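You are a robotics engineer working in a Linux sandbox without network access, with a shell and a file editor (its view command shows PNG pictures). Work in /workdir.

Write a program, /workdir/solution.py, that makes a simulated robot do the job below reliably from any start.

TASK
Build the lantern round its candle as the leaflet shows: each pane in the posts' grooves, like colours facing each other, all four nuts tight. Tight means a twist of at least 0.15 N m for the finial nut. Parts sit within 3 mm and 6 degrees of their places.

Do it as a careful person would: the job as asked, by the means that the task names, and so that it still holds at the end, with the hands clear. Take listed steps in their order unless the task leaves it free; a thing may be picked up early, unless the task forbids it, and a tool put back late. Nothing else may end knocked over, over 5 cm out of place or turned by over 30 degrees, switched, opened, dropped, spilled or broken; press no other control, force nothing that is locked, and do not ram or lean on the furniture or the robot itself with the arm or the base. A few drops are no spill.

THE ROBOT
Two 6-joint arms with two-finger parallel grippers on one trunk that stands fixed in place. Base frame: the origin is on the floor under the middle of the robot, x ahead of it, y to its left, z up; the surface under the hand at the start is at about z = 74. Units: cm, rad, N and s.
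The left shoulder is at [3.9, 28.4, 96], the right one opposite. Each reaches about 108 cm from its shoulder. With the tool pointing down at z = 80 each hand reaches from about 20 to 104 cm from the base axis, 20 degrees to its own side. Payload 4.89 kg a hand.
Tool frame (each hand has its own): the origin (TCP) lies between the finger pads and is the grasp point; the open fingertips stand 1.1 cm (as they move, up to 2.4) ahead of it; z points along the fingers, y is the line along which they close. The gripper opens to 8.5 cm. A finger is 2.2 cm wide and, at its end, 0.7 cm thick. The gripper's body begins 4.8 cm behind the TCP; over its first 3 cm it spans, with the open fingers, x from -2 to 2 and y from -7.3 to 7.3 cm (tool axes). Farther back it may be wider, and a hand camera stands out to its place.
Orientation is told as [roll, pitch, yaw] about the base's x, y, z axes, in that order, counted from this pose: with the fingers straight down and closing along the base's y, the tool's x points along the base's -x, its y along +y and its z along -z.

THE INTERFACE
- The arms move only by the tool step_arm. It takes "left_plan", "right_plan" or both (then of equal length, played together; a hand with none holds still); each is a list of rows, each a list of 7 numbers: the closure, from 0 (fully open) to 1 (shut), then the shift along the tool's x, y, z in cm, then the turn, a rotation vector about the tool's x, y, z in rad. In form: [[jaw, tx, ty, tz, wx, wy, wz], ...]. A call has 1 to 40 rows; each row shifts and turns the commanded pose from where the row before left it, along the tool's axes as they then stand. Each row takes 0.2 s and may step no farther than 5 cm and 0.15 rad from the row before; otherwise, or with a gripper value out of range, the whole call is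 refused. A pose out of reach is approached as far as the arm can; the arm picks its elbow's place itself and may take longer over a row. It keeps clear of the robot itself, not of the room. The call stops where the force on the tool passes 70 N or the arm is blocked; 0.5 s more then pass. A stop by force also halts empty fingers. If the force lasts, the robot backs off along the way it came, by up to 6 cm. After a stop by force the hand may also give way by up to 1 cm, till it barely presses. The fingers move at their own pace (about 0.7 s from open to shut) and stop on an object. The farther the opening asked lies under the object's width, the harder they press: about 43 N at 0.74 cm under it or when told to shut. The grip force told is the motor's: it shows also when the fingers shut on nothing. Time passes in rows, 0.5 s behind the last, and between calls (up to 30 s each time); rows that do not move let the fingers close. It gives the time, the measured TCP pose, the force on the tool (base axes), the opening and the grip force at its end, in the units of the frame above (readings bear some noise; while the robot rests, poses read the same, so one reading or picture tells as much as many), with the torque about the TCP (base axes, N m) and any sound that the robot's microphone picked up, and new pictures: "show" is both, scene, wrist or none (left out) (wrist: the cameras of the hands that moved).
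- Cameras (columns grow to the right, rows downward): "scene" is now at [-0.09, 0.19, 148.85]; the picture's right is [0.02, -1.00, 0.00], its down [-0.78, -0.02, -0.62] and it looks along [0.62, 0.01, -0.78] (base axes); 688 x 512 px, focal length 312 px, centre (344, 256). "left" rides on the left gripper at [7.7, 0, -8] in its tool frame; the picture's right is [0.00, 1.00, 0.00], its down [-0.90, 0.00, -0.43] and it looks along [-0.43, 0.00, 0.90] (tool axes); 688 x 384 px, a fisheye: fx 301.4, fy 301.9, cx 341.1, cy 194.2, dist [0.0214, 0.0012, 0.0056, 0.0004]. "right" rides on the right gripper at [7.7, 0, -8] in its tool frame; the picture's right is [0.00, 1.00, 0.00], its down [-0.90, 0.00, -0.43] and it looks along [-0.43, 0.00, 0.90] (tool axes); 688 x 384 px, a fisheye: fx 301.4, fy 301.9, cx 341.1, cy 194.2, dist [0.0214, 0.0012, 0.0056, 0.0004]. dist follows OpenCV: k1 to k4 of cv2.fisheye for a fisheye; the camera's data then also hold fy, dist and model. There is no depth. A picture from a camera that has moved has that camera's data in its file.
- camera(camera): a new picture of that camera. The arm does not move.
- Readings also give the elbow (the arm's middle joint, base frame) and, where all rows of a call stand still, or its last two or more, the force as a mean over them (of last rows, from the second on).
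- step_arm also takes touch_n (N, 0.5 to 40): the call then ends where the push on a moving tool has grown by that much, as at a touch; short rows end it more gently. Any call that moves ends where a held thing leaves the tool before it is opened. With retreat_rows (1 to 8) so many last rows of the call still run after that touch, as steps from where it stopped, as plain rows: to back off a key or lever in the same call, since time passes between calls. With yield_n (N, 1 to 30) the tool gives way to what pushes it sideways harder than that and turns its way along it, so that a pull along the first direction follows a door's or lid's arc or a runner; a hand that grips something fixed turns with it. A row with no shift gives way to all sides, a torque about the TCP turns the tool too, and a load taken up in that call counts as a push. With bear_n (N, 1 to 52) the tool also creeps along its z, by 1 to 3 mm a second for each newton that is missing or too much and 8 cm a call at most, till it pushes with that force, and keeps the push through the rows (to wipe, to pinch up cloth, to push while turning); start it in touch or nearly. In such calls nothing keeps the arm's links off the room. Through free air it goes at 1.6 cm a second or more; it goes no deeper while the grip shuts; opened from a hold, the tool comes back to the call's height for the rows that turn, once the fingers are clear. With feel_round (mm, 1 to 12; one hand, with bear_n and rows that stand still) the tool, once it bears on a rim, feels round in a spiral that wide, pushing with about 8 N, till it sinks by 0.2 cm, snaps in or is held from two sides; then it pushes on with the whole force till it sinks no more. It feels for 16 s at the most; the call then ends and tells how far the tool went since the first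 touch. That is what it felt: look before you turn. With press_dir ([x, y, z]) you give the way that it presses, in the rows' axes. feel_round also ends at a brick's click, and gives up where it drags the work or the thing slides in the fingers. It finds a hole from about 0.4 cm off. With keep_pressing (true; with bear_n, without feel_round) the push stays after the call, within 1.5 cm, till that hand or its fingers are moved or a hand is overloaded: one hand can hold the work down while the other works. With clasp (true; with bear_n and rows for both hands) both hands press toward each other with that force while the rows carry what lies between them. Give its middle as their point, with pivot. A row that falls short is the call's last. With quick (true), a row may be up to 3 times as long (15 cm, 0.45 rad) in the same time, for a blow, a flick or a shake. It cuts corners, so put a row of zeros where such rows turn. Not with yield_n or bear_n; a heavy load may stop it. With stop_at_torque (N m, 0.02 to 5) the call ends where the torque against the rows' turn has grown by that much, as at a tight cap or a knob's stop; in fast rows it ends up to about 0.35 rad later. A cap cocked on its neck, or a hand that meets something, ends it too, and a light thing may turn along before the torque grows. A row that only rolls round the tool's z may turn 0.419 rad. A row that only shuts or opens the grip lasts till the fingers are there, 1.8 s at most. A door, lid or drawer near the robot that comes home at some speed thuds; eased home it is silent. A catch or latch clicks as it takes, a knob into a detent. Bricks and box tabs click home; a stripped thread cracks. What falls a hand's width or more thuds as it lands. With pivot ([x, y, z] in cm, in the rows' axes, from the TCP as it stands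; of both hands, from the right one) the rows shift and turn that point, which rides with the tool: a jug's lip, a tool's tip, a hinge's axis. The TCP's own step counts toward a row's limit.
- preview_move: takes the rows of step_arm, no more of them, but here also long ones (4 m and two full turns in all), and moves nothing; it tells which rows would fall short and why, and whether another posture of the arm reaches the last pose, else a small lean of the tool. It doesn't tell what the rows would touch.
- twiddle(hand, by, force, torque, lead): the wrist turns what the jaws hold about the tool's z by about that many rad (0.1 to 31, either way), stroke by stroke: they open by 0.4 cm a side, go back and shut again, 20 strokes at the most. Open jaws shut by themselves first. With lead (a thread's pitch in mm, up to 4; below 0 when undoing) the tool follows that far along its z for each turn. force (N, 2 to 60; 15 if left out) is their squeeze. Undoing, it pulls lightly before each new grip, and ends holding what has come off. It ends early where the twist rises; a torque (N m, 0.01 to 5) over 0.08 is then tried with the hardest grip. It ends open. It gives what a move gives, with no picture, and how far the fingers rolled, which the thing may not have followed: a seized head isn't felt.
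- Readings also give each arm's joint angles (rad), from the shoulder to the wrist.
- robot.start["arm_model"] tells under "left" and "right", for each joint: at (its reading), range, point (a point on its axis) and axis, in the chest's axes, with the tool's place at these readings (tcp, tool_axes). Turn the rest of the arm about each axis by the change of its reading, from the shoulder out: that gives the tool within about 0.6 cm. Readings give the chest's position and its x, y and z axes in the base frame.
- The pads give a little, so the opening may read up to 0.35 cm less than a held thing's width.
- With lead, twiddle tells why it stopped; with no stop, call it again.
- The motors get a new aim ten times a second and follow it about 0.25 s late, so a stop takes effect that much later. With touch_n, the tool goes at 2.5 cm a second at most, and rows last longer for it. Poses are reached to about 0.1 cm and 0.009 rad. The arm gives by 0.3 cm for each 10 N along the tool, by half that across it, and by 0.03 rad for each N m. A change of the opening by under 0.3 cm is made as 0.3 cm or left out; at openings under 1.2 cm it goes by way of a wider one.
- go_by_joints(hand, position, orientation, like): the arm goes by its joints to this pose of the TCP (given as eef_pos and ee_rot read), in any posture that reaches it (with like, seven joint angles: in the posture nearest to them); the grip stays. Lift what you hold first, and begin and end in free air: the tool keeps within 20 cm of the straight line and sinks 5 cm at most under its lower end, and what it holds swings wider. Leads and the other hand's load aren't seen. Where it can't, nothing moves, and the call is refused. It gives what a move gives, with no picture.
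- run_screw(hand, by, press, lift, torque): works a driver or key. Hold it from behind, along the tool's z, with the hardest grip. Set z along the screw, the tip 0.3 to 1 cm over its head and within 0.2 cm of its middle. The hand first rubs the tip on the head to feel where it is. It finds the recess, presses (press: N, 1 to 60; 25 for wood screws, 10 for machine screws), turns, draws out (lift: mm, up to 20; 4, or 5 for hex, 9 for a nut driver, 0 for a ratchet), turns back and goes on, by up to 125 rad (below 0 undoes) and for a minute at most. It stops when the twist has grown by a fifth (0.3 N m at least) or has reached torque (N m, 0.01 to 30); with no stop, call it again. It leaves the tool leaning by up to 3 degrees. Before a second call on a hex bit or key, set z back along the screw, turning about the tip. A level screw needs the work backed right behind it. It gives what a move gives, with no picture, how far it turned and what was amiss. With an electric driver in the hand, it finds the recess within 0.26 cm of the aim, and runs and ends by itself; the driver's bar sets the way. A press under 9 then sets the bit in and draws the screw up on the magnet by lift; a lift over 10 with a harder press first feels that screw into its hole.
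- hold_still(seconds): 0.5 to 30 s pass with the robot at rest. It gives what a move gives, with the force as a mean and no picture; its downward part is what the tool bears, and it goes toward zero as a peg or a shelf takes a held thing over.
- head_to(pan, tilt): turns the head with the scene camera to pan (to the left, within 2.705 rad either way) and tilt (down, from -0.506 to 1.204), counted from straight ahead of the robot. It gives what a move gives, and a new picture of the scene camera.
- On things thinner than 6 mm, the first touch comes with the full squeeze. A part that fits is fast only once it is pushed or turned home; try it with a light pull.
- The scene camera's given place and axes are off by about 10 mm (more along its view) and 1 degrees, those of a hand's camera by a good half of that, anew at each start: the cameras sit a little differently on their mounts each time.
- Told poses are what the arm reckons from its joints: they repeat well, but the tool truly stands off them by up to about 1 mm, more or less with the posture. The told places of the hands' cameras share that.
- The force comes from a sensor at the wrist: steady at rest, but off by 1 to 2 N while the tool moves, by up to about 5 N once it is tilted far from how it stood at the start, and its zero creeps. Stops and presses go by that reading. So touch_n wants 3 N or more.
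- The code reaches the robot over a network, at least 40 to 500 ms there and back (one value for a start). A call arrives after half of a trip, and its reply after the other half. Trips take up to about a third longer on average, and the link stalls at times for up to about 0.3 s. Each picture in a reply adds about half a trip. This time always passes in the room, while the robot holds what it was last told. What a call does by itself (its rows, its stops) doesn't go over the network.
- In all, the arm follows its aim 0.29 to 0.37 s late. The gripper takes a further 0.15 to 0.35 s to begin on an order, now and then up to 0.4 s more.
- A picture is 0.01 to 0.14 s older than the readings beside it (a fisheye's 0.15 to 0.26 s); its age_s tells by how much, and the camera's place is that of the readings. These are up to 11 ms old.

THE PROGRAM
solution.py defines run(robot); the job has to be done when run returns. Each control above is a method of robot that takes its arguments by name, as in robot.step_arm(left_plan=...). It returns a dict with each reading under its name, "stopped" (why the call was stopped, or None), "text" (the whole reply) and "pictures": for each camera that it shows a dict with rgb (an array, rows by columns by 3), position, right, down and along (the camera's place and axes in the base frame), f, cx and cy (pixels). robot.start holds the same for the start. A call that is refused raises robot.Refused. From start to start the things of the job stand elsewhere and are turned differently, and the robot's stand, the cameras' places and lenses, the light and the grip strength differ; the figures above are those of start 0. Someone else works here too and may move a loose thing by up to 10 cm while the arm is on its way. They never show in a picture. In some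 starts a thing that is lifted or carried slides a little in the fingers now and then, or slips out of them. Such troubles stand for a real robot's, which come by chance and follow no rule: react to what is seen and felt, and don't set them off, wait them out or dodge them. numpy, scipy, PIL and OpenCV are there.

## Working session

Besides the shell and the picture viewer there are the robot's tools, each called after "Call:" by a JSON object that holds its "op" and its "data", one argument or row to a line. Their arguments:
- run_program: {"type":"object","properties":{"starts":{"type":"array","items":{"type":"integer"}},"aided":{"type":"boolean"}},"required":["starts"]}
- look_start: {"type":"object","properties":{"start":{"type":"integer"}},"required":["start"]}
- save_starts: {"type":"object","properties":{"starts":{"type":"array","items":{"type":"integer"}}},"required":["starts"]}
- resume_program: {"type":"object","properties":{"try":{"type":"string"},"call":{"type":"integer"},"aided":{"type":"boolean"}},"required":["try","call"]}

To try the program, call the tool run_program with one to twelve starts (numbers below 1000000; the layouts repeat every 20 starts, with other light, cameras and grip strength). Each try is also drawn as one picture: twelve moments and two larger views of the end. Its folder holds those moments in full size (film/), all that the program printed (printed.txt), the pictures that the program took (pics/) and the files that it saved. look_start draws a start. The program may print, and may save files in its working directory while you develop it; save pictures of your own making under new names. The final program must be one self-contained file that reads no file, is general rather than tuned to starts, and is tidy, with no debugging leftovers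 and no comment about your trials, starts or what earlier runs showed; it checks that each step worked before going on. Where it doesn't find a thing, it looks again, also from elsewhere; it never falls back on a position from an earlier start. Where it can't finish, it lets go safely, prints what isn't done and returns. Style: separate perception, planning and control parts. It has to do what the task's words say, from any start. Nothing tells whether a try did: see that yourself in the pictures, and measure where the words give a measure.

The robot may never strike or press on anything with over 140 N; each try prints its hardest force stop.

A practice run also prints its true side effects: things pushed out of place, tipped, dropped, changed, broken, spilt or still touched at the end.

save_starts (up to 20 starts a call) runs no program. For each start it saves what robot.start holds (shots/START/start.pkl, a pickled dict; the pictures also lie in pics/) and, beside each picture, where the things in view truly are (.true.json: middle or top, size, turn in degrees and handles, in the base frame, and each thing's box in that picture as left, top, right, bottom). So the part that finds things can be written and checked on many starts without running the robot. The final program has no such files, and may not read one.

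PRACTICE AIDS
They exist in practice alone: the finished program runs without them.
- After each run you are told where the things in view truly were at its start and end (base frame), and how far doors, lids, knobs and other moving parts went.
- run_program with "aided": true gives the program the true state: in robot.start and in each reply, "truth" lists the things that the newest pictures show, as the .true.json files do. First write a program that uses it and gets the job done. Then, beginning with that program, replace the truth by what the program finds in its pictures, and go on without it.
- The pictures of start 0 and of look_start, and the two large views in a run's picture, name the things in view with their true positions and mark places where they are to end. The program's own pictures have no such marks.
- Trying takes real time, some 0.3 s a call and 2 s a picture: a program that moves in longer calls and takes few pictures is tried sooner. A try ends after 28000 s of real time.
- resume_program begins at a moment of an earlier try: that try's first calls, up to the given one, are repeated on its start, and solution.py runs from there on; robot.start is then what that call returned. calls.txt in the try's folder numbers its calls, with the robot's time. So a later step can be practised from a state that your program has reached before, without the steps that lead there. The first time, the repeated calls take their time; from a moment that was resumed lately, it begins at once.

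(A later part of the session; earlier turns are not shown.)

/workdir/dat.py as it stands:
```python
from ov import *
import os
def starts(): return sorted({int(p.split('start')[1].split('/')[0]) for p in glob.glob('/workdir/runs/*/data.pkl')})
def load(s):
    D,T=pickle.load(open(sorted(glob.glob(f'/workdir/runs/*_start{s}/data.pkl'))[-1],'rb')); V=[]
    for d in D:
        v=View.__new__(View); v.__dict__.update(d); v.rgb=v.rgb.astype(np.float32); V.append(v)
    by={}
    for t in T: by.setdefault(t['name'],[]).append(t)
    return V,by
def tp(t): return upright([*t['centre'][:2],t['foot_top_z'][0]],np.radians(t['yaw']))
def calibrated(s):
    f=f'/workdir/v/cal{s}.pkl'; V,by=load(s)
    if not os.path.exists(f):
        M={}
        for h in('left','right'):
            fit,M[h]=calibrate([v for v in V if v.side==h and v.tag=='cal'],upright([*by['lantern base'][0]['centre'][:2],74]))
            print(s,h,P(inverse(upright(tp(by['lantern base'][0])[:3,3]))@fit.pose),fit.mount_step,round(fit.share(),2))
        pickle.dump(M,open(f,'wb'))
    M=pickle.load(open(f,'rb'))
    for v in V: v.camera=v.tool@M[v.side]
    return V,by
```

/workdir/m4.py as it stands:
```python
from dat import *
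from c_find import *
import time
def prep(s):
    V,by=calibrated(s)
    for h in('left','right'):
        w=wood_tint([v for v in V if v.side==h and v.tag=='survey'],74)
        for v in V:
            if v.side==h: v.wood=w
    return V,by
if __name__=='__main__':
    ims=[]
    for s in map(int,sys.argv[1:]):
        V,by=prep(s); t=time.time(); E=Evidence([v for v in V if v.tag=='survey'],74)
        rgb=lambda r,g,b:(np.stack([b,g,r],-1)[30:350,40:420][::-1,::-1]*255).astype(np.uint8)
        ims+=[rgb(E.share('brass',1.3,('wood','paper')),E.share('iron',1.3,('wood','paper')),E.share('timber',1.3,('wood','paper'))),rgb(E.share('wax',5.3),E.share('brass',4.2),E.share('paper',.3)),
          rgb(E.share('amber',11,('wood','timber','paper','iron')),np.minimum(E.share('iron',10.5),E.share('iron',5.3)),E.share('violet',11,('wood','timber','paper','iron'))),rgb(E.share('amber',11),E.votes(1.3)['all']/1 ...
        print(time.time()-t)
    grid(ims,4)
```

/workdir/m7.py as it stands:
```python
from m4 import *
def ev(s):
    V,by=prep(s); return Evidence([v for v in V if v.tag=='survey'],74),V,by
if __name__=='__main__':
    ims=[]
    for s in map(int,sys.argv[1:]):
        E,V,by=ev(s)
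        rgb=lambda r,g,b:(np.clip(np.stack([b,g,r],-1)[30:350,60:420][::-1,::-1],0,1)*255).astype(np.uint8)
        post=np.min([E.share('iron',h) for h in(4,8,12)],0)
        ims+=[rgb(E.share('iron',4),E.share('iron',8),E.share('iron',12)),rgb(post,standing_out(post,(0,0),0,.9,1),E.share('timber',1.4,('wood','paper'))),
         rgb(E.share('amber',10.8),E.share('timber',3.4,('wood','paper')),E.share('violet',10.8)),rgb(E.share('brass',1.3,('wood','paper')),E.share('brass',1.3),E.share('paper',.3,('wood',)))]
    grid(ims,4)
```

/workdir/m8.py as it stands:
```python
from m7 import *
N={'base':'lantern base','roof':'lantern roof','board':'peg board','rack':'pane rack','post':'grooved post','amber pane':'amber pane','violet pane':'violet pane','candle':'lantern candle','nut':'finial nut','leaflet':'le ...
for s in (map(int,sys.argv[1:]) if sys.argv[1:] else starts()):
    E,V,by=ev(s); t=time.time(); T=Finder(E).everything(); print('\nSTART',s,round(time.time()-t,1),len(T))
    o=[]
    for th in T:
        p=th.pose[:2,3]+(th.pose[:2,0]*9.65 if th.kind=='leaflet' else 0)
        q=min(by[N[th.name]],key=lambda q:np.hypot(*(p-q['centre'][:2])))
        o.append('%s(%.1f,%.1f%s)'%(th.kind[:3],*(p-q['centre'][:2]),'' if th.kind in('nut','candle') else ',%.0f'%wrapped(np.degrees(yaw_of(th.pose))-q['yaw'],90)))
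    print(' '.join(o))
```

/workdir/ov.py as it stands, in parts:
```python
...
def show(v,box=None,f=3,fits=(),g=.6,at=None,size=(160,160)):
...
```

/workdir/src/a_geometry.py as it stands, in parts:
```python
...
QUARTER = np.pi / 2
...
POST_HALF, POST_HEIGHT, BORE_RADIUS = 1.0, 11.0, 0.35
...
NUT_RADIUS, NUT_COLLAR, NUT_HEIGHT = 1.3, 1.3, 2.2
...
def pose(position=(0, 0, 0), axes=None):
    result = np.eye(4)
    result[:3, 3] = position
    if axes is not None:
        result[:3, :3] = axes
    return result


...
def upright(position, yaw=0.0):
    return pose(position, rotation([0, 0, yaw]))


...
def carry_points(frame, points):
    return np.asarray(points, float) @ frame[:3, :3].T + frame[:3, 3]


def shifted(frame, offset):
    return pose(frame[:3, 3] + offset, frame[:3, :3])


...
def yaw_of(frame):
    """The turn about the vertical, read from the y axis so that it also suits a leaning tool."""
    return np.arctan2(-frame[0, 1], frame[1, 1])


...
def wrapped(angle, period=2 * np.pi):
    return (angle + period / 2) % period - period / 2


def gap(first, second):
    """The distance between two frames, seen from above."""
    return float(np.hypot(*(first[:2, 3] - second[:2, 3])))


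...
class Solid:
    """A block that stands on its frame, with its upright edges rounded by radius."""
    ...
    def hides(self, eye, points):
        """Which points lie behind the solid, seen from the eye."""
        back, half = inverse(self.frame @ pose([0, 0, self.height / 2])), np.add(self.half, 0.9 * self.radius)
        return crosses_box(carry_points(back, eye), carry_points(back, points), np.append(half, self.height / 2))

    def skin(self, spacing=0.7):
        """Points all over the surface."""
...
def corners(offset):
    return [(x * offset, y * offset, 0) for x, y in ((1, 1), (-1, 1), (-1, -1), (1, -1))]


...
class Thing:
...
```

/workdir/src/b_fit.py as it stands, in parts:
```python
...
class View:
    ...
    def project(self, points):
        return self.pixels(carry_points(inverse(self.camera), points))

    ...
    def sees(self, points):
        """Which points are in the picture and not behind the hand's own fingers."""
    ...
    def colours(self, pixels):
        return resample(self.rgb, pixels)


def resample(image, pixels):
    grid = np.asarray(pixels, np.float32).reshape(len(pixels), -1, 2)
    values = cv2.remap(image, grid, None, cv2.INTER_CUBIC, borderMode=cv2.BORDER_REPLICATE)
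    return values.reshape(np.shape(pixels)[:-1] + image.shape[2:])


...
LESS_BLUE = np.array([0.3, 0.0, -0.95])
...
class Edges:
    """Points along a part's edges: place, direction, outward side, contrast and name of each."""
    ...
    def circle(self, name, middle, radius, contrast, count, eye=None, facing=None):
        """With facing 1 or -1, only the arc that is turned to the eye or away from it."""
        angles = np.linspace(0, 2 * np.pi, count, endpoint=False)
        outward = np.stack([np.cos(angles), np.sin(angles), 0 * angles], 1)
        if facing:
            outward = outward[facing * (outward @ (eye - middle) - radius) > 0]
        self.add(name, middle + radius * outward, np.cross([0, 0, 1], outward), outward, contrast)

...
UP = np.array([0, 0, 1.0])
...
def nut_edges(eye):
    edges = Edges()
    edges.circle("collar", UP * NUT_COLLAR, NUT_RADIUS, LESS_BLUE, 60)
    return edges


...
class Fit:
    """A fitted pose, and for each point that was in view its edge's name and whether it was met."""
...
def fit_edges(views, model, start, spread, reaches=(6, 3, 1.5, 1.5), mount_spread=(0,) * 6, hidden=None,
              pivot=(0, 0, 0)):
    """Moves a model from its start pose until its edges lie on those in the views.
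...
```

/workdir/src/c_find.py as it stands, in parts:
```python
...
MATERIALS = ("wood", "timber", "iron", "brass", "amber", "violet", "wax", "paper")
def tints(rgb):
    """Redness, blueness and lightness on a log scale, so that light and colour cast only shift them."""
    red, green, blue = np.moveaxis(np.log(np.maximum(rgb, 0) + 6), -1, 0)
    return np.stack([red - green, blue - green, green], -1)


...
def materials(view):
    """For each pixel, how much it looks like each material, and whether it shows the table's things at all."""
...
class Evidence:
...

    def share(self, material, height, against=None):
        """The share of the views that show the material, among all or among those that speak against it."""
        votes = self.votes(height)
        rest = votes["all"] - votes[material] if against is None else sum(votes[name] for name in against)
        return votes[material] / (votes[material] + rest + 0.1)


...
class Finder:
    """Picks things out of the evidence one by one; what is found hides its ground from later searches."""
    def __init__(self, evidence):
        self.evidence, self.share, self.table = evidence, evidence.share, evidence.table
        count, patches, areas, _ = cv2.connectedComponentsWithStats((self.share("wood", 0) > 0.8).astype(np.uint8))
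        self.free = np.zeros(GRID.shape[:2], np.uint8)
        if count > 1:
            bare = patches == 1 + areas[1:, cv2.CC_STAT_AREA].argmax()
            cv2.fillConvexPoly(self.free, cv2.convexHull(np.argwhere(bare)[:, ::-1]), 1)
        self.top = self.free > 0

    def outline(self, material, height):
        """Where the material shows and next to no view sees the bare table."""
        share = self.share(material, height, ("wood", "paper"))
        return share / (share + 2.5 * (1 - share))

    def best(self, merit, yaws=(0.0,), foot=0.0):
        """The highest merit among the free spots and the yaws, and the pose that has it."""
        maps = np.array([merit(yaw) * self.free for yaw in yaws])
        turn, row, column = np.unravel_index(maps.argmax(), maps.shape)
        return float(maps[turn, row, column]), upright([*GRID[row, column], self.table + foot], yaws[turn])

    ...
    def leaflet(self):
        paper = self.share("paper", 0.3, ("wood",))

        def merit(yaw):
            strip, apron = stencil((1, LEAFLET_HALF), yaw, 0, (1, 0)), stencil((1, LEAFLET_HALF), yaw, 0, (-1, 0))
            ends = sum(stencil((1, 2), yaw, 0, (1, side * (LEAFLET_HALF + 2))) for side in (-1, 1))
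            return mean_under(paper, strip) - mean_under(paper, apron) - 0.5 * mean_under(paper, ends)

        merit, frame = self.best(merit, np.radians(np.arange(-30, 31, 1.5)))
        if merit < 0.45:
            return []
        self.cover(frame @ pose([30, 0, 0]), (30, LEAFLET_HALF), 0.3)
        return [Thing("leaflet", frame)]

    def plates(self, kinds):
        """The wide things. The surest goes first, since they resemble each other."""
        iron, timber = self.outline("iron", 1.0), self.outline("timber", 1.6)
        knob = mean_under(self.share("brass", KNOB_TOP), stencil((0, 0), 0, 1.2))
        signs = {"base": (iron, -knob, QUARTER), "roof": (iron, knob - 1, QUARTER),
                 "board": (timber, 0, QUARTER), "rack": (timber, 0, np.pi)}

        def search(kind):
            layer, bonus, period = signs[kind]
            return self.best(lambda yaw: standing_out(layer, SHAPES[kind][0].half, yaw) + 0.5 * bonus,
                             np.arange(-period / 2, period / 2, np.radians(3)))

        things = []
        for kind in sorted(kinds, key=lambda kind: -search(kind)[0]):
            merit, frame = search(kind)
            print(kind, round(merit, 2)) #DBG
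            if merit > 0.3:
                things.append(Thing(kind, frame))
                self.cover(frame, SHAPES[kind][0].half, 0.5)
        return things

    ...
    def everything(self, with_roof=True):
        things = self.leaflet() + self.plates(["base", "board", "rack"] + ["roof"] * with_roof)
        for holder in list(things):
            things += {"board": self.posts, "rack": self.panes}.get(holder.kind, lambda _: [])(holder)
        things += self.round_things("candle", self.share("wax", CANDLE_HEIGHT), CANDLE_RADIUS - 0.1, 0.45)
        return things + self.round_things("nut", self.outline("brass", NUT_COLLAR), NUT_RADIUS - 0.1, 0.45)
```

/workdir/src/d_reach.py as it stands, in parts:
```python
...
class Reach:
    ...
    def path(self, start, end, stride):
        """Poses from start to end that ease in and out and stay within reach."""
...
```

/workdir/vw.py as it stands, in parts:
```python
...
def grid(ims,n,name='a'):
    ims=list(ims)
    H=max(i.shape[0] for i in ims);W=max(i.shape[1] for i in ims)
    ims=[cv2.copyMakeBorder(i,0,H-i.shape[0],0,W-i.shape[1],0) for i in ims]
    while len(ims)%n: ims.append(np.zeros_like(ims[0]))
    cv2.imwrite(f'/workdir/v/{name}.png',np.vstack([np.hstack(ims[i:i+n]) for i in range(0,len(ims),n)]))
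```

View /workdir/v/a.png

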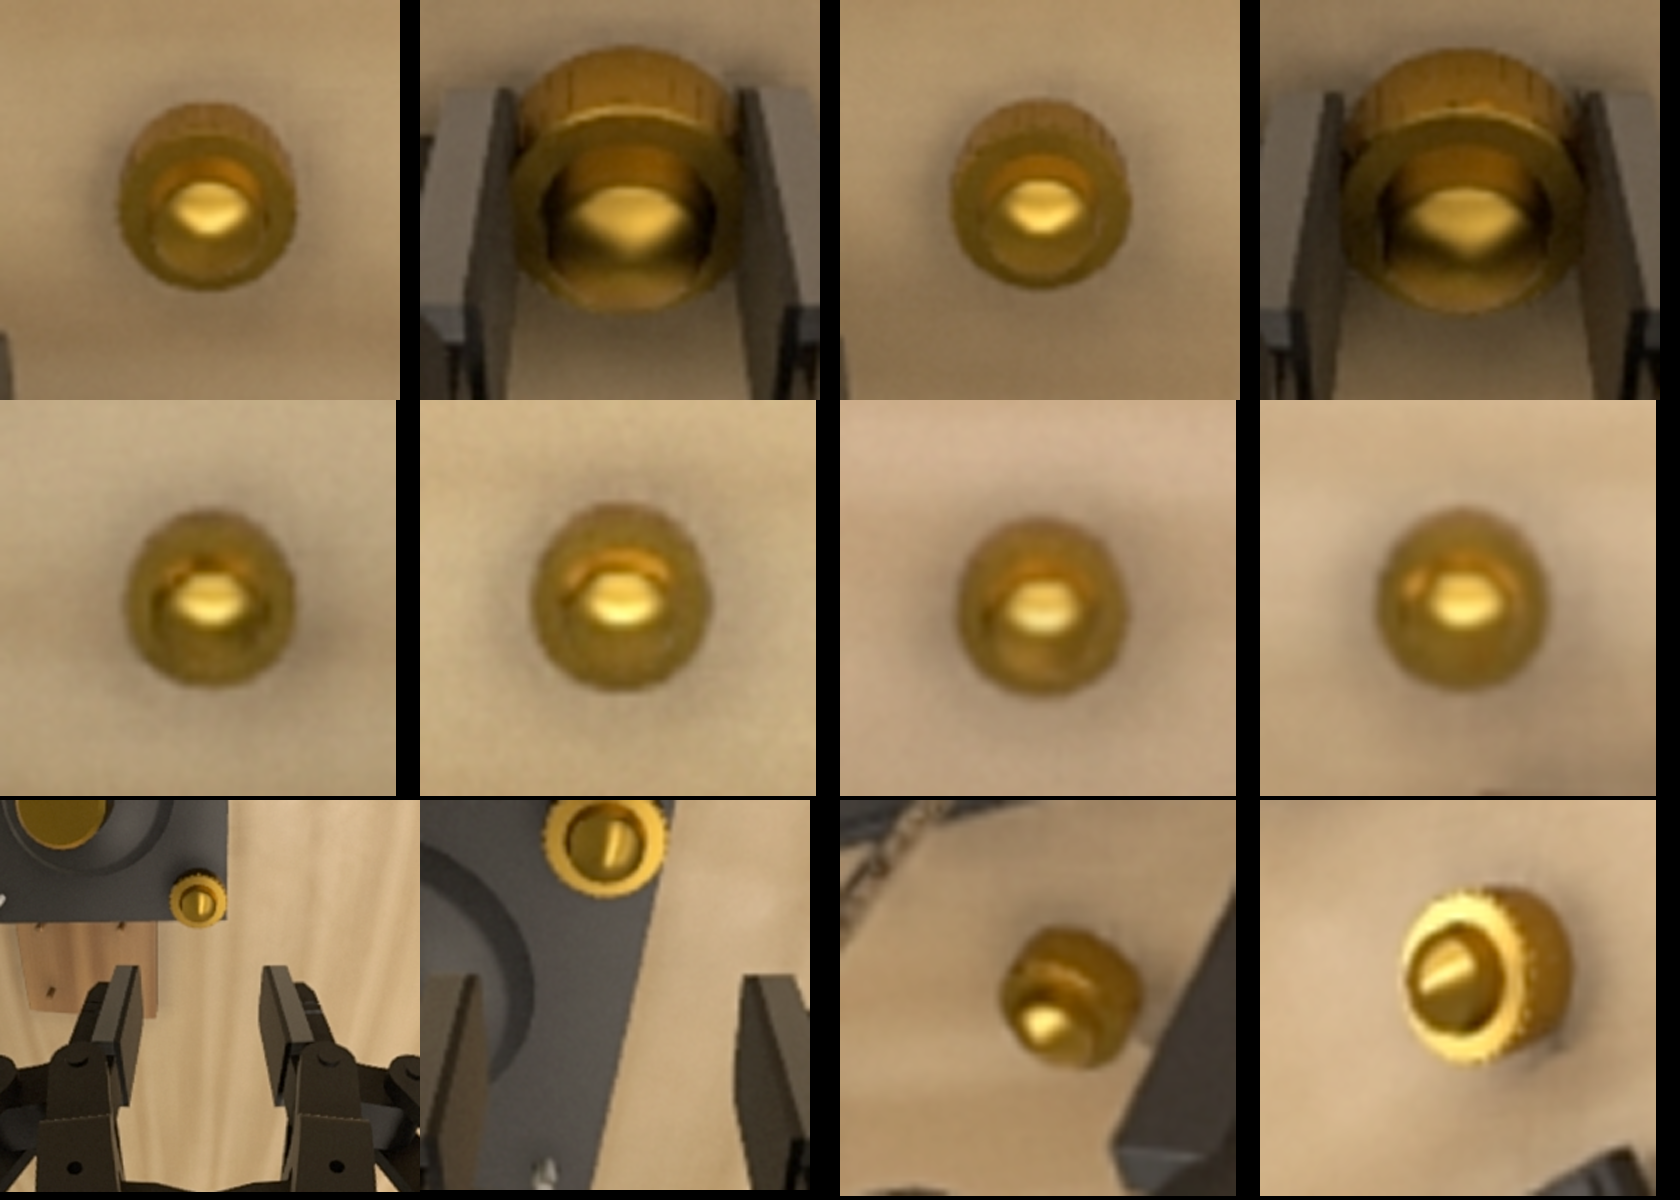

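```bash
cd /workdir; cat > m11.py <<'E'
from m4 import *
def model(r,h):
    def m(eye):
        e=Edges(); e.circle("foot",UP*0,r,LESS_BLUE,60,eye,1); e.circle("collar",UP*h,r,LESS_BLUE,60,eye,-1); return e
    return m
D=[]
for s in starts():
    V,by=prep(s)
    for v,t in zip([v for v in V if v.tag=='nut'],by['finial nut']): D.append((v,tp(t)))
H=[(lv(14,a),lv(14,b),upright([*p,73.975])) for a,b,p in((4,5,(54.12,-12.73)),(7,8,(47.77,-13.09)),(10,11,(66.6,-12.1)))]
for r in(1.26,1.3):
  for h in(1.0,1.1,1.2,1.3):
    F=[fit_edges([v],model(r,h),T,(.5,.5,0,0,0,0)) for v,T in D]
    e=np.array([(f.pose-T)[:2,3] for f,(v,T) in zip(F,D)])
    G=[(fit_edges([a],model(r,h),T,(.5,.5,0,0,0,0)),fit_edges([b],model(r,h),T,(.5,.5,0,0,0,0))) for a,b,T in H]
    print(r,h,e.mean(0),e.std(0),np.mean([f.share() for f in F]).round(2),[round(b.share(),2) for a,b in G],[round(a.share(),2) for a,b in G],np.array([(a.pose-b.pose)[0,3] for a,b in G]))
E
python3 m11.py
```

```text
1.26 1.0 [ 0.078 -0.003] [0.061 0.055] 0.39 [0.61, 0.57, 0.52] [0.43, 0.43, 0.43] [-0.053 -0.05  -0.026]
1.26 1.1 [ 0.064 -0.004] [0.056 0.048] 0.52 [0.71, 0.59, 0.52] [0.42, 0.43, 0.43] [-0.051 -0.048 -0.021]
1.26 1.2 [ 0.052 -0.004] [0.053 0.044] 0.8 [0.51, 0.56, 0.72] [0.43, 0.42, 0.45] [-0.022 -0.033 -0.015]
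1.26 1.3 [ 0.038 -0.004] [0.053 0.041] 0.9 [0.55, 0.51, 0.8] [0.62, 0.52, 0.6] [-0.017 -0.024  0.011]
1.3 1.0 [ 0.094 -0.004] [0.051 0.041] 0.99 [0.73, 0.63, 0.5] [0.48, 0.48, 0.48] [-0.026 -0.042 -0.009]
1.3 1.1 [ 0.077 -0.004] [0.051 0.04 ] 1.0 [0.54, 0.55, 0.78] [0.57, 0.52, 0.6] [-0.012 -0.02   0.007]
1.3 1.2 [ 0.058 -0.004] [0.052 0.039] 1.0 [0.6, 0.54, 0.72] [0.98, 0.97, 1.0] [-0.023 -0.023  0.006]
1.3 1.3 [ 0.04  -0.005] [0.053 0.039] 1.0 [1.0, 0.96, 0.57] [0.98, 1.0, 1.0] [-0.043 -0.043 -0.02 ]
```

```bash
cd /workdir; python3 - <<'E'
s=open('src/b_fit.py').read()
s=s.replace('''    edges.circle("collar", UP * NUT_COLLAR, NUT_RADIUS, LESS_BLUE, 60)
''','''    edges.circle("foot", UP * 0, NUT_RADIUS, LESS_BLUE, 60, eye, 1)
    edges.circle("collar", UP * NUT_COLLAR, NUT_RADIUS, LESS_BLUE, 60, eye, -1)
''')
open('src/b_fit.py','w').write(s)
s=open('src/c_find.py').read()
s=s.replace('''    def share(self, material, height, against=None):
        """The share of the views that show the material, among all or among those that speak against it."""
        votes = self.votes(height)
        rest = votes["all"] - votes[material] if against is None else sum(votes[name] for name in against)
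        return votes[material] / (votes[material] + rest + 0.1)
''','''    def share(self, material, height):
        votes = self.votes(height)
        return votes[material] / (votes["all"] + 0.1)

    def outline(self, height, *names, against=("wood", "paper")):
        """Where the materials show and next to no view sees what lies beneath."""
        seen, bare = (sum(self.votes(height)[name] for name in group) for group in (names, against))
        return seen / (seen + 2.5 * bare + 0.1)
''')
i=s.index("    def outline(self, material, height):"); j=s.index("    def best(")
s=s[:i]+s[j:]
s=s.replace("self.evidence, self.share, self.table = evidence, evidence.share, evidence.table","self.share, self.outline, self.table = evidence.share, evidence.outline, evidence.table")
s=s.replace('self.share("paper", 0.3, ("wood",))','self.outline(0.3, "paper", against=("wood",))')
s=s.replace('''iron, timber = self.outline("iron", 1.0), self.outline("timber", 1.6)''','''iron, timber = self.outline(1.0, "iron"), self.outline(1.6, "timber")
        filled = self.outline(2.2, "timber", "amber", "violet")''')
s=s.replace('"rack": (timber, 0, np.pi)','"rack": (filled, 0, np.pi)').replace('self.outline("brass", NUT_COLLAR)','self.outline(NUT_COLLAR, "brass")')
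open('src/c_find.py','w').write(s)
E
cat > src/c_measure.py <<'E'
from c_find import *
# =============================================================================
# Perception: measuring one thing from close by
# =============================================================================

EDGES = {"base": base_edges, "candle": candle_edges, "post": post_edges, "pane": pane_edges,
         "roof": roof_edges, "nut": nut_edges}
MADE_OF = {"base": "iron", "candle": "wax", "post": "iron", "roof": "iron", "nut": "brass"}


def behind(things):
    """A test for the points that these things hide in a view."""
    solids = [solid for thing in things for solid in thing.solids]
    return lambda view, points: np.any([solid.hides(view.eye, points) for solid in solids] + [np.zeros(len(points))], 0)


def likeness(view, thing, others=()):
    """The share of the thing's picture that shows its material."""
    body = thing.solids[0]
    core = Solid(body.frame @ pose([0, 0, 0.1 * body.height]), np.multiply(body.half, 0.7), 0.8 * body.height, 0.7 * body.radius)
    points = core.skin(0.5)
    points = points[view.sees(points) & ~behind(others)(view, points)]
    if len(points) < 10:
        return 0.0
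    layer = materials(view)[MATERIALS.index(thing.colour or MADE_OF[thing.kind])]
    return float(resample(layer, view.project(points)).mean())


def measure(views, thing, others, spread, pivot=(0, 0, 0), leeway=0.5):
    """The best fit of the thing's edges, from its supposed pose and from starts round it."""
    def fit(x, y):
        return fit_edges(views, EDGES[thing.kind], thing.pose @ pose([x, y, 0]), spread, (8, 4, 2, 1.5),
                         hidden=behind(others), pivot=pivot)

    best = fit(0, 0)
    if best.share() < 0.8 and leeway:
        best = max([best] + [fit(x, y) for x, y, _ in corners(leeway * 0.7)], key=Fit.share)
    return best


def grooves_ahead(views, frame):
    """The post's frame, turned so that the grooves face its x and y, and how clear that is."""
    notch = np.array([[0.66, 0, POST_HEIGHT], [0.76, 0, POST_HEIGHT], [0.86, 0, POST_HEIGHT]])
    depth = np.zeros(4)
    for quarter in range(4):
        side = frame @ upright([0, 0, 0], quarter * QUARTER)
        for view in views:
            middle, left, right = (tints(view.colours(view.project(carry_points(side, notch + [0, y, 0]))))
                                   for y in (0, 0.55, -0.55))
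            depth[quarter] += min(np.linalg.norm(middle - flank, axis=1).mean() for flank in (left, right)) / len(views)
    first = int(np.argmax(depth + np.roll(depth, -1)))
    grooved, plain = np.roll(depth, -first).reshape(2, 2)
    return frame @ upright([0, 0, 0], first * QUARTER), float(grooved.min() - plain.max())
E
cat > m12.py <<'E'
from m7 import *
from c_measure import *
from m8x import N
ims=[]
for s in (map(int,sys.argv[1:]) if sys.argv[1:] else starts()):
    f=f'v/things{s}.pkl'; V,by=prep(s)
    if not os.path.exists(f): E,V,by=ev(s); pickle.dump(Finder(E).everything(),open(f,'wb'))
    T=pickle.load(open(f,'rb')); print('\nSTART',s)
    for v in V:
        if v.tag in('survey','cal','hand'): continue
        th=min([t for t in T if t.kind==v.tag],key=lambda t:gap(t.pose,v.tool)); oth=[t for t in T if t is not th]
        t0=time.time(); f=measure([v],th,oth,(.5,.5,0,0,0,0 if v.tag in('nut','candle') else .06),pivot=(0,0,0))
        q=min(by[N[th.name]],key=lambda q:np.hypot(*(f.pose[:2,3]-q['centre'][:2])))
        o=''
        if v.tag=='post': g,c=grooves_ahead([v],f.pose); o='groove %.0f %.2f'%(wrapped(np.degrees(yaw_of(g))-q['yaw'],360),c)
        off=Thing(th.kind,shifted(th.pose,[3,2,0]),th.colour); g=measure([v],off,oth,(.5,.5,0,0,0,0 if v.tag in('nut','candle') else .06))
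        print(th.name,f.pose[:2,3]-q['centre'][:2],'%.1f'%wrapped(np.degrees(yaw_of(f.pose))-q['yaw'],90)*(v.tag not in('nut','candle')),'sh %.2f lk %.2f'%(f.share(),likeness(v,Thing(th.kind,f.pose,th.colour),oth)),o,'| off sh %.2f lk %.2f'%(g.share(),likeness(v,Thing(th.kind,g.pose,th.colour),oth)))
E
head -2 m8.py | tail -1 > m8x.py; python3 m12.py > t.out; grep -E '^(rack)' t.out | tr '\n' ' '; grep '|' t.out | sort -s -k1,1 | cut -c1-110
```

```text
rack 0.63 rack 0.6 rack 0.63 rack 0.61 rack 0.66 rack 0.65 rack 0.64 rack 0.59 rack 0.57 amber pane [ 0.009 -0.038] 0.4 sh 0.59 lk 0.74  | off sh 0.42 lk 0.00
amber pane [-0.195  0.054] 0.2 sh 0.90 lk 0.51  | off sh 0.53 lk 0.00
amber pane [-0.021 -0.024] 0.5 sh 0.88 lk 0.76  | off sh 0.40 lk 0.03
amber pane [-0.013  0.007] -0.1 sh 0.85 lk 0.76  | off sh 0.48 lk 0.00
amber pane [0.065 0.051] -0.4 sh 0.86 lk 0.71  | off sh 0.33 lk 0.35
amber pane [0.366 0.149] -0.4 sh 0.82 lk 0.80  | off sh 0.78 lk 0.90
amber pane [-0.016 -0.023] -0.2 sh 0.89 lk 0.81  | off sh 0.35 lk 0.00
amber pane [-0.138 -0.054] 1.6 sh 0.54 lk 0.81  | off sh 0.40 lk 0.00
amber pane [-0.151  0.029] -0.0 sh 0.88 lk 0.79  | off sh 0.46 lk 0.00
candle [0.038 0.026]  sh 0.99 lk 0.83  | off sh 0.19 lk 0.18
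candle [-0.004  0.067]  sh 0.94 lk 0.80  | off sh 0.27 lk 0.14
candle [0.034 0.017]  sh 0.90 lk 0.84  | off sh 0.13 lk 0.39
candle [0.017 0.01 ]  sh 0.97 lk 0.81  | off sh 0.29 lk 0.26
candle [0.139 0.035]  sh 0.96 lk 0.76  | off sh 0.17 lk 0.16
candle [ 0.11  -0.016]  sh 0.91 lk 0.81  | off sh 0.44 lk 0.16
candle [ 0.088 -0.057]  sh 0.97 lk 0.76  | off sh 0.10 lk 0.12
candle [ 0.116 -0.005]  sh 0.86 lk 0.82  | off sh 0.10 lk 0.17
candle [-0.021  0.04 ]  sh 0.93 lk 0.85  | off sh 0.29 lk 0.17
nut [0.045 0.067]  sh 1.00 lk 1.00  | off sh 0.00 lk 0.00
nut [ 0.051 -0.059]  sh 1.00 lk 1.00  | off sh 0.00 lk 0.00
nut [ 0.001 -0.038]  sh 1.00 lk 1.00  | off sh 0.03 lk 0.00
nut [ 0.001 -0.005]  sh 1.00 lk 1.00  | off sh 0.02 lk 0.00
nut [ 0.022 -0.013]  sh 1.00 lk 1.00  | off sh 0.12 lk 0.08
nut [ 0.03  -0.014]  sh 1.00 lk 1.00  | off sh 0.20 lk 0.00
nut [ 0.001 -0.032]  sh 1.00 lk 1.00  | off sh 0.02 lk 0.00
nut [0.    0.033]  sh 1.00 lk 1.00  | off sh 0.00 lk 0.00
nut [ 0.159 -0.006]  sh 1.00 lk 1.00  | off sh 0.00 lk 0.00
nut [0.137 0.051]  sh 1.00 lk 1.00  | off sh 0.00 lk 0.00
nut [ 0.059 -0.043]  sh 1.00 lk 1.00  | off sh 0.07 lk 0.00
nut [0.033 0.016]  sh 1.00 lk 1.00  | off sh 0.07 lk 0.00
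nut [0.081 0.01 ]  sh 1.00 lk 1.00  | off sh 0.22 lk 0.00
nut [0.093 0.02 ]  sh 1.00 lk 1.00  | off sh 0.00 lk 0.00
nut [ 0.043 -0.064]  sh 1.00 lk 1.00  | off sh 0.00 lk 0.00
nut [ 0.04  -0.067]  sh 1.00 lk 1.00  | off sh 0.00 lk 0.00
nut [-0.078  0.029]  sh 1.00 lk 1.00  | off sh 0.18 lk 0.00
nut [0.006 0.029]  sh 1.00 lk 1.00  | off sh 0.05 lk 0.00
post [-0.073 -0.029] 0.2 sh 0.98 lk 0.97 groove 0 0.25 | off sh 0.31 lk 0.91
post [-0.011  0.015] -0.0 sh 0.92 lk 0.71 groove -0 0.85 | off sh 0.35 lk 0.00
post [ 0.004 -0.061] 0.1 sh 0.97 lk 0.98 groove 0 0.67 | off sh 0.24 lk 0.60
post [-0.043 -0.052] -0.5 sh 1.00 lk 0.89 groove -0 0.92 | off sh 0.28 lk 0.00
post [-0.017 -0.02 ] 0.2 sh 0.98 lk 0.99 groove 0 0.10 | off sh 0.48 lk 0.32
post [-0.03   0.043] 0.4 sh 0.97 lk 0.91 groove 0 0.55 | off sh 0.47 lk 0.00
post [ 0.006 -0.026] 0.5 sh 1.00 lk 0.99 groove 0 0.74 | off sh 0.42 lk 0.00
post [ 0.03  -0.065] 0.1 sh 0.98 lk 0.66 groove 0 0.76 | off sh 0.42 lk -0.00
post [ 0.022 -0.048] -0.9 sh 0.99 lk 0.97 groove -1 0.20 | off sh 0.31 lk 0.00
post [0.04  0.016] -0.5 sh 1.00 lk 0.99 groove -1 0.57 | off sh 0.39 lk 0.38
post [-0.002 -0.017] -1.0 sh 1.00 lk 0.97 groove -1 0.91 | off sh 0.30 lk 0.00
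post [-0.073 -0.023] -2.4 sh 0.89 lk 0.56 groove -2 -0.02 | off sh 0.43 lk 0.00
post [-0.007  0.024] 0.8 sh 0.95 lk 1.00 groove 1 0.31 | off sh 0.41 lk 0.92
post [-0.03   0.076] 0.9 sh 0.98 lk 0.60 groove 1 0.81 | off sh 0.52 lk 0.01
post [0.051 0.063] 0.3 sh 1.00 lk 0.96 groove 0 0.80 | off sh 0.32 lk 0.72
post [ 0.006 -0.027] 0.3 sh 1.00 lk 0.83 groove 0 0.94 | off sh 0.33 lk 0.00
post [0.037 0.08 ] 0.1 sh 1.00 lk 0.99 groove 0 0.25 | off sh 0.35 lk 0.27
post [0.04  0.121] -0.3 sh 0.92 lk 0.88 groove -0 0.61 | off sh 0.41 lk 0.00
post [0.09  0.057] -0.2 sh 1.00 lk 0.99 groove -0 0.77 | off sh 0.12 lk 0.35
post [ 0.004 -0.073] -0.9 sh 0.96 lk 0.74 groove -1 1.04 | off sh 0.30 lk 0.00
post [0.049 0.095] -0.1 sh 1.00 lk 1.00 groove -0 0.22 | off sh 0.40 lk 0.11
post [0.065 0.137] 0.2 sh 0.97 lk 0.97 groove 0 0.69 | off sh 0.36 lk 0.00
post [0.061 0.046] -0.2 sh 1.00 lk 0.99 groove -0 0.83 | off sh 0.25 lk 0.00
post [ 0.08  -0.022] -0.6 sh 0.97 lk 0.78 groove -1 0.68 | off sh 0.29 lk 0.00
post [-0.021 -0.049] 0.4 sh 0.92 lk 0.95 groove 0 0.10 | off sh 0.36 lk 0.31
post [-0.027  0.001] 0.4 sh 0.97 lk 0.90 groove 0 0.41 | off sh 0.25 lk -0.00
post [ 0.05  -0.105] 0.3 sh 1.00 lk 0.99 groove 0 0.50 | off sh 0.27 lk 0.00
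post [-0.052 -0.132] 0.4 sh 0.95 lk 0.73 groove 0 0.77 | off sh 0.33 lk 0.00
post [-0.02   0.023] 0.3 sh 0.97 lk 1.00 groove 0 0.19 | off sh 0.41 lk 0.21
post [-0.025  0.042] 0.1 sh 0.92 lk 0.83 groove 0 0.65 | off sh 0.50 lk 0.00
post [-0.004 -0.014] 0.3 sh 1.00 lk 0.99 groove 0 0.84 | off sh 0.25 lk 0.32
post [-0.077 -0.031] -0.3 sh 0.97 lk 0.77 groove -0 0.98 | off sh 0.25 lk 0.00
post [-0.085 -0.037] -0.6 sh 1.00 lk 1.00 groove -1 0.22 | off sh 0.39 lk 0.12
post [ 0.007 -0.094] -0.1 sh 0.93 lk 0.95 groove -0 0.82 | off sh 0.39 lk 0.00
post [-0.017 -0.108] -0.3 sh 1.00 lk 0.94 groove -0 0.85 | off sh 0.16 lk 0.00
post [ 0.021 -0.077] -0.9 sh 0.92 lk 0.67 groove 89 -0.03 | off sh 0.23 lk 0.00
roof [-0.037  0.018] 0.3 sh 0.91 lk 0.83  | off sh 0.39 lk 0.73
roof [ 0.006 -0.031] -0.5 sh 0.95 lk 0.83  | off sh 0.42 lk 0.72
roof [ 0.1   -0.011] 0.2 sh 0.88 lk 0.83  | off sh 0.38 lk 0.73
roof [0.047 0.091] 0.1 sh 0.99 lk 0.83  | off sh 0.25 lk 0.72
roof [0.089 0.103] -0.3 sh 0.96 lk 0.83  | off sh 0.12 lk 0.67
roof [0.124 0.03 ] 0.6 sh 0.95 lk 0.83  | off sh 0.37 lk 0.72
roof [-0.035 -0.033] -0.5 sh 0.99 lk 0.83  | off sh 0.39 lk 0.72
roof [-0.017  0.002] 0.3 sh 0.97 lk 0.83  | off sh 0.40 lk 0.72
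roof [-0.052 -0.016] -0.3 sh 0.91 lk 0.83  | off sh 0.25 lk 0.68
violet pane [ 0.017 -0.024] 0.2 sh 0.70 lk 1.00  | off sh 0.40 lk 0.01
violet pane [-0.048  0.009] 0.4 sh 0.84 lk 0.99  | off sh 0.50 lk 0.00
violet pane [-0.016 -0.061] 0.5 sh 0.88 lk 1.00  | off sh 0.42 lk 0.02
violet pane [0.564 0.002] -0.2 sh 0.86 lk 1.00  | off sh 0.45 lk 0.01
violet pane [0.02 0.19] 2.3 sh 0.52 lk 0.86  | off sh 0.48 lk 0.91
violet pane [-0.07  -0.072] -0.5 sh 0.81 lk 1.00  | off sh 0.76 lk 0.95
violet pane [-0.051 -0.045] -1.0 sh 0.76 lk 1.00  | off sh 0.38 lk 0.02
violet pane [-0.12   0.025] 0.8 sh 0.88 lk 0.99  | off sh 0.92 lk 0.00
violet pane [-0.111 -0.017] 0.0 sh 0.83 lk 0.97  | off sh 0.53 lk 0.01
```

```bash
cd /workdir; cat exp8.py | sed -n 10,60p; grep -v "^   truth" runs/010*/printed.txt | cut -c1-150 | head -70
```

```text
def run(robot):
    L,R,B,park=setup(robot)
    L.move(park['left']); z=B['right'][2,3]
    for (px,py),(gx,gy,gyaw),tilt in(((77,-21.5),(0,5.2,0),0),((76.6,-17.5),(0,-5.2,0),.44),((76.2,-13.5),(5.2,0,QUARTER),.44),((75.8,-9.6),(-5.2,0,QUARTER),0)):
        R.grip(2.6); T=upright([px,py,z+.8],.105); G=tool_pose([0,0,PANE_HEIGHT-.6],0,tilt)
        R.move(at_height(T@G,98),raised(T@G,7)); v=R.look()
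        f=fit_edges([v],pane_edges,T,(.5,.5,0,0,0,.05))
        R.move(raised(f.pose@G,3.8)); R.feel(f.pose@G); R.grip(0)
        held=centred(inverse(R.pose)@f.pose)
        R.move(raised(f.pose@G,3.2),stride=.8); R.move(raised(f.pose@G,13))
        goal=B['right']@upright([gx,gy,12.2+.3],gyaw)
        R.move(raised(goal,1.3)@inverse(held),goal@inverse(held)); v=R.look()
        f=fit_edges([v],pane_edges,v.tool@held,(.2,.01,.3,.001,.03,.001),pivot=(0,0,11)); print('in hand',P(inverse(v.tool@held)@f.pose),[f.share(n) for n in('end','top','flank','foot')])
        settle(R,goal,held)
        t=R.feel(raised(R.aim,-1.5),4,.15); st(R,'enter')
        if t:
            R.look(); R.send([R.STILL]*3,bear_n=5,feel_round=3,press_dir=list(R.pose[:3,:3].T@[0,0,-1.])); extra(R); R.aim=R.pose
        for k in range(4):
            t=R.feel(raised(R.aim,-3),6)
            if t: break
        R.grip(2); st(R,'released'); R.move(raised(R.aim,7)); R.look()
        R.move(at_height(R.aim,98))
    R.move(park['right']); z=B['left'][2,3]
    L.grip(5.5); T=upright([48.8,20.9,z],-.07); G=tool_pose([0,0,4.6])
    L.move(at_height(T@G,98),raised(T@G,8)); v=L.look()
    f=fit_edges([v],roof_edges,T,(.5,.5,0,0,0,.05))
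    L.feel(f.pose@G); L.grip(0); st(L,'roof held'); held=inverse(L.pose)@f.pose; held[1,3]=0
    L.move(raised(f.pose@G,15))
    goal=B['left']@upright([0,0,ROD_TOP+.3])
    L.move(raised(goal,1.3)@inverse(held),goal@inverse(held)); settle(L,goal,held)
    t=L.feel(raised(L.aim,-2),8,.15); st(L,'enter'); L.grip(5); L.move(raised(L.aim,7)); L.look(); tr(L,'roof'); tr(L,'base')
    L.move(park['left'])
    for n,((px,py),(sx,sy)) in enumerate((((54.1,-12.7),(-1,-1)),((47.8,-13.1),(1,-1)),((66.6,-12.1),(-1,1)))):
        R.grip(4.2); z=B['right'][2,3]; T=upright([px,py,z]); G=tool_pose([0,0,2.65])
        R.move(at_height(T@G,98),raised(T@G,6)); v=R.look()
        f=fit_edges([v],nut_edges,T,(.5,.5,0,0,0,0)); print('nut',P(f.pose),f.share())
        R.feel(f.pose@G); R.grip(0); st(R,'nut held'); held=inverse(R.pose)@f.pose; held[1,3]=0; R.look()
        R.move(raised(f.pose@G,19))
        goal=B['right']@upright([sx*5.2,sy*5.2,ROD_TOP+.3]); bearing=np.arctan2(*(goal[:2,3]-R.shoulder)[::-1])
        goal=goal@upright([0,0,0],bearing+2.6)
        R.move(raised(goal,4.3)@inverse(held),goal@inverse(held)); settle(R,goal,held); extra(R)
        t=R.feel(raised(R.aim,-1),3,.1); st(R,'nut touch'); tr(R,'nut')
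        roll=lambda a,dz=0:[0,0,dz,0,0,a]
        for k in range(10):
            if n==0 or k==0: s=R.send([roll(.4)]*13+[R.STILL],bear_n=3,stop_at_torque=.1)
            else: s=R.send([roll(.4,.1*.4/6.283)]*13+[R.STILL],stop_at_torque=.1)
            st(R,'stroke %d'%k)
            if s: break
            R.grip(3.4); R.send([roll(-.4)]*13+[R.STILL]); R.grip(0)
        print(R.reading['stopped']); tr(R,'nut'); tr(R,'base')
        R.aim=R.pose; y0=R.wrist_yaw(R.pose); R.grip(3.4); R.move(tool_pose(R.pose[:3,3],bearing+1.5)); R.grip(0); st(R,'regrip')
   [view 0 t=312 run]
   [view 1 t=326 run]
in hand [ 0.055  0.01   0.01  -0.    -0.002 -0.001] [1.0, 1.0, 1.0, 1.0]
   settle 0 [0.004 0.026 0.01  0.    0.    0.002]
enter tcp [66.01  7.7  96.34] rot [0.0, 0.0, 0.002] F [0.4 0.1 0.7] M [-0.03, 0.04, 0.0] w 0.29 37.7 t 328.1 stopped in row 6 (right hand): the force
   [view 2 t=328 run]
   TEXT ["right joints allow a turn about the tool's z of: [2.443, -3.491]", 'the right tool went since the first touch: [0.1, -0.06, -7.82]']
released tcp [66.12  7.65 85.35] rot [-0.002, -0.017, 0.004] F [-0.29  0.27 -0.29] M [-0.05, 0.0, 0.0] w 1.98 0.1 t 343.4 
   [view 3 t=345 run]
   [view 4 t=354 run]
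   [view 5 t=369 run]
in hand [ 0.19   0.016 -0.06  -0.    -0.011 -0.001] [1.0, 1.0, 0.7777777777777778, 1.0]
   settle 2 [ 0.042  0.034 -0.08   0.002 -0.003 -0.002]
enter tcp [65.96 -2.71 95.26] rot [0.002, -0.443, -0.003] F [-0.55  1.62 -2.02] M [-0.19, -0.13, -0.09] w 0.29 37.6 t 377.2 
released tcp [66.06 -2.7  85.44] rot [0.002, -0.443, -0.003] F [-0.92  1.61 -1.16] M [-0.17, -0.14, -0.08] w 1.98 0.1 t 388.1 
   [view 6 t=390 run]
   [view 7 t=396 run]
   [view 8 t=412 run]
in hand [-0.037  0.001  0.008 -0.001 -0.003 -0.001] [1.0, 0.9375, 0.8055555555555556, 1.0]
   settle 2 [-0.087  0.016 -0.04  -0.002  0.003  0.002]
enter tcp [71.2   2.38 95.29] rot [-0.002, -0.438, 1.574] F [ 0.17 -2.23 -2.13] M [0.33, -0.04, 0.01] w 0.29 37.8 t 419.5 
released tcp [71.24  2.46 85.46] rot [-0.002, -0.442, 1.574] F [ 0.74 -2.19 -1.28] M [0.3, 0.05, 0.05] w 1.98 0.0 t 430.3 
   [view 9 t=432 run]
   [view 10 t=440 run]
   [view 11 t=455 run]
in hand [-0.002 -0.001 -0.067 -0.001 -0.005 -0.   ] [1.0, 1.0, 0.9642857142857143, 1.0]
   settle 2 [ 0.032 -0.015 -0.07   0.     0.003 -0.002]
enter tcp [60.8   2.5  95.18] rot [0.0, 0.005, 1.569] F [ 0.35  0.36 -0.82] M [-0.07, 0.03, 0.01] w 0.29 37.3 t 462.5 
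released tcp [60.82  2.49 85.67] rot [0.0, 0.003, 1.569] F [-0.12  0.08 -0.37] M [-0.02, -0.04, -0.01] w 1.98 0.1 t 473.2 
   [view 12 t=475 run]
   [view 13 t=488 run]
roof held tcp [48.82 20.95 78.7 ] rot [-0.003, 0.0, -0.072] F [-0.51 -0.08  1.04] M [-0.36, -0.12, -0.17] w 3.58 42.6 t 495.6 
   settle 0 [-0.013  0.005  0.03   0.001  0.003  0.006]
enter tcp [66.06  2.51 92.43] rot [-0.002, 0.002, 0.007] F [ 0.4  0.  -0.2] M [-0.01, -0.11, -0.03] w 3.55 42.7 t 504.1 stopped in row 4 (left hand): 
   [view 14 t=507 run]
   [view 15 t=521 run]
nut [ 54.221 -12.669  73.975   0.      0.      0.   ] 0.7166666666666667
nut held tcp [ 54.19 -12.77  76.59] rot [0.004, 0.002, 0.001] F [-0.44  0.1  -0.24] M [-0.04, -0.08, 0.01] w 2.4 42.8 t 526.8 
   [view 16 t=527 run]
   settle 2 [ 0.053 -0.027 -0.01   0.     0.    -0.003]
   TEXT ["right joints allow a turn about the tool's z of: [5.76, -0.175]"]
nut touch tcp [60.8  -2.68 90.28] rot [0.004, 0.002, -3.063] F [ 0.1  0.1 -0.4] M [-0.01, -0.03, 0.0] w 2.4 42.6 t 542.1 stopped in row 4 (right hand)
stroke 0 tcp [60.83 -2.68 90.27] rot [-0.002, -0.002, -1.981] F [0.  0.  2.9] M [-0.04, -0.02, 0.01] w 2.4 43.5 t 546.3 
stroke 1 tcp [60.84 -2.67 90.17] rot [0.003, -0.002, -1.982] F [0.4 1.4 2.3] M [-0.04, 0.02, 0.01] w 2.56 42.7 t 557.6 
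stroke 2 tcp [60.88 -2.68 90.05] rot [0.004, -0.007, -1.981] F [-0.3  1.   2.4] M [-0.11, -0.08, 0.01] w 2.43 42.9 t 569.6 
stroke 3 tcp [60.85 -2.69 89.71] rot [0.002, -0.009, -1.977] F [-0.5  0.1  2.7] M [0.02, -0.05, 0.0] w 0.0 33.3 t 580.2 
stroke 4 tcp [60.8  -2.69 89.74] rot [0.002, 0.0, 2.674] F [ 0.9  0.3 -0.2] M [-0.05, 0.11, 0.08] w 0.0 33.4 t 588.5 stopped in row 3 (right hand): th
stopped in row 3 (right hand): the held thing left the tool; the commanded pose is now the measured one
regrip tcp [60.81 -2.68 89.74] rot [0.0, 0.0, 2.119] F [ 0.06  0.12 -0.3 ] M [0.0, 0.04, -0.01] w 0.0 32.3 t 595.9 
    2.077 [0.05, 0.05, 0.0] [ 0.5 -0.4 -0.5] 
    2.038 [0.0, -0.03, 0.0] [-0.1  0.  -0.9] 
    1.996 [-0.01, 0.04, 0.0] [ 0.3 -0.1 -0.7] 
    1.96 [-0.02, -0.04, 0.01] [-0.2  0.  -1.4] 
    1.92 [0.03, -0.02, 0.0] [ 0.  -0.2 -1. ] 
    1.878 [0.02, 0.04, 0.0] [ 0.4 -0.1 -1. ] 
    1.841 [0.0, 0.04, -0.01] [ 0.4 -0.1 -0.9] 
    1.799 [-0.03, 0.05, -0.01] [ 0.5  0.  -0.7] 
    1.763 [0.0, -0.04, -0.01] [-0.1  0.  -1.5] 
    1.722 [0.0, 0.09, -0.01] [ 0.6 -0.1 -1.1] 
    1.681 [-0.03, 0.01, 0.0] [ 0.2  0.2 -1. ] 
    1.639 [-0.05, 0.02, 0.01] [ 0.2  0.3 -0.8] 
    1.597 [0.0, -0.02, 0.0] [ 0.   0.  -0.7] 
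    1.555 [0.01, 0.0, -0.01] [ 0.   0.  -0.8] 
   TEXT ["right joints allow a turn about the tool's z of: [4.189, -1.92]"]
   [view 17 t=620 run]
   [view 18 t=627 run]
nut [ 47.888 -13.15   73.975   0.      0.      0.   ] 0.7166666666666667
nut held tcp [ 47.94 -13.08  76.59] rot [0.004, 0.0, 0.002] F [-0.04 -0.15 -0.65] M [0.05, -0.01, 0.03] w 2.59 42.6 t 633.2 
   [view 19 t=633 run]
Traceback (most recent call last):
```

```bash
cd /workdir; cat > m13.py <<'E'
from m4 import *
grid([show(lv(10,n),box=(144,0,400,384),f=1.2,g=.7) for n in(0,1,3,4,5,9,11,12)],4)
E
python3 m13.py
```

```text
(no output)
```

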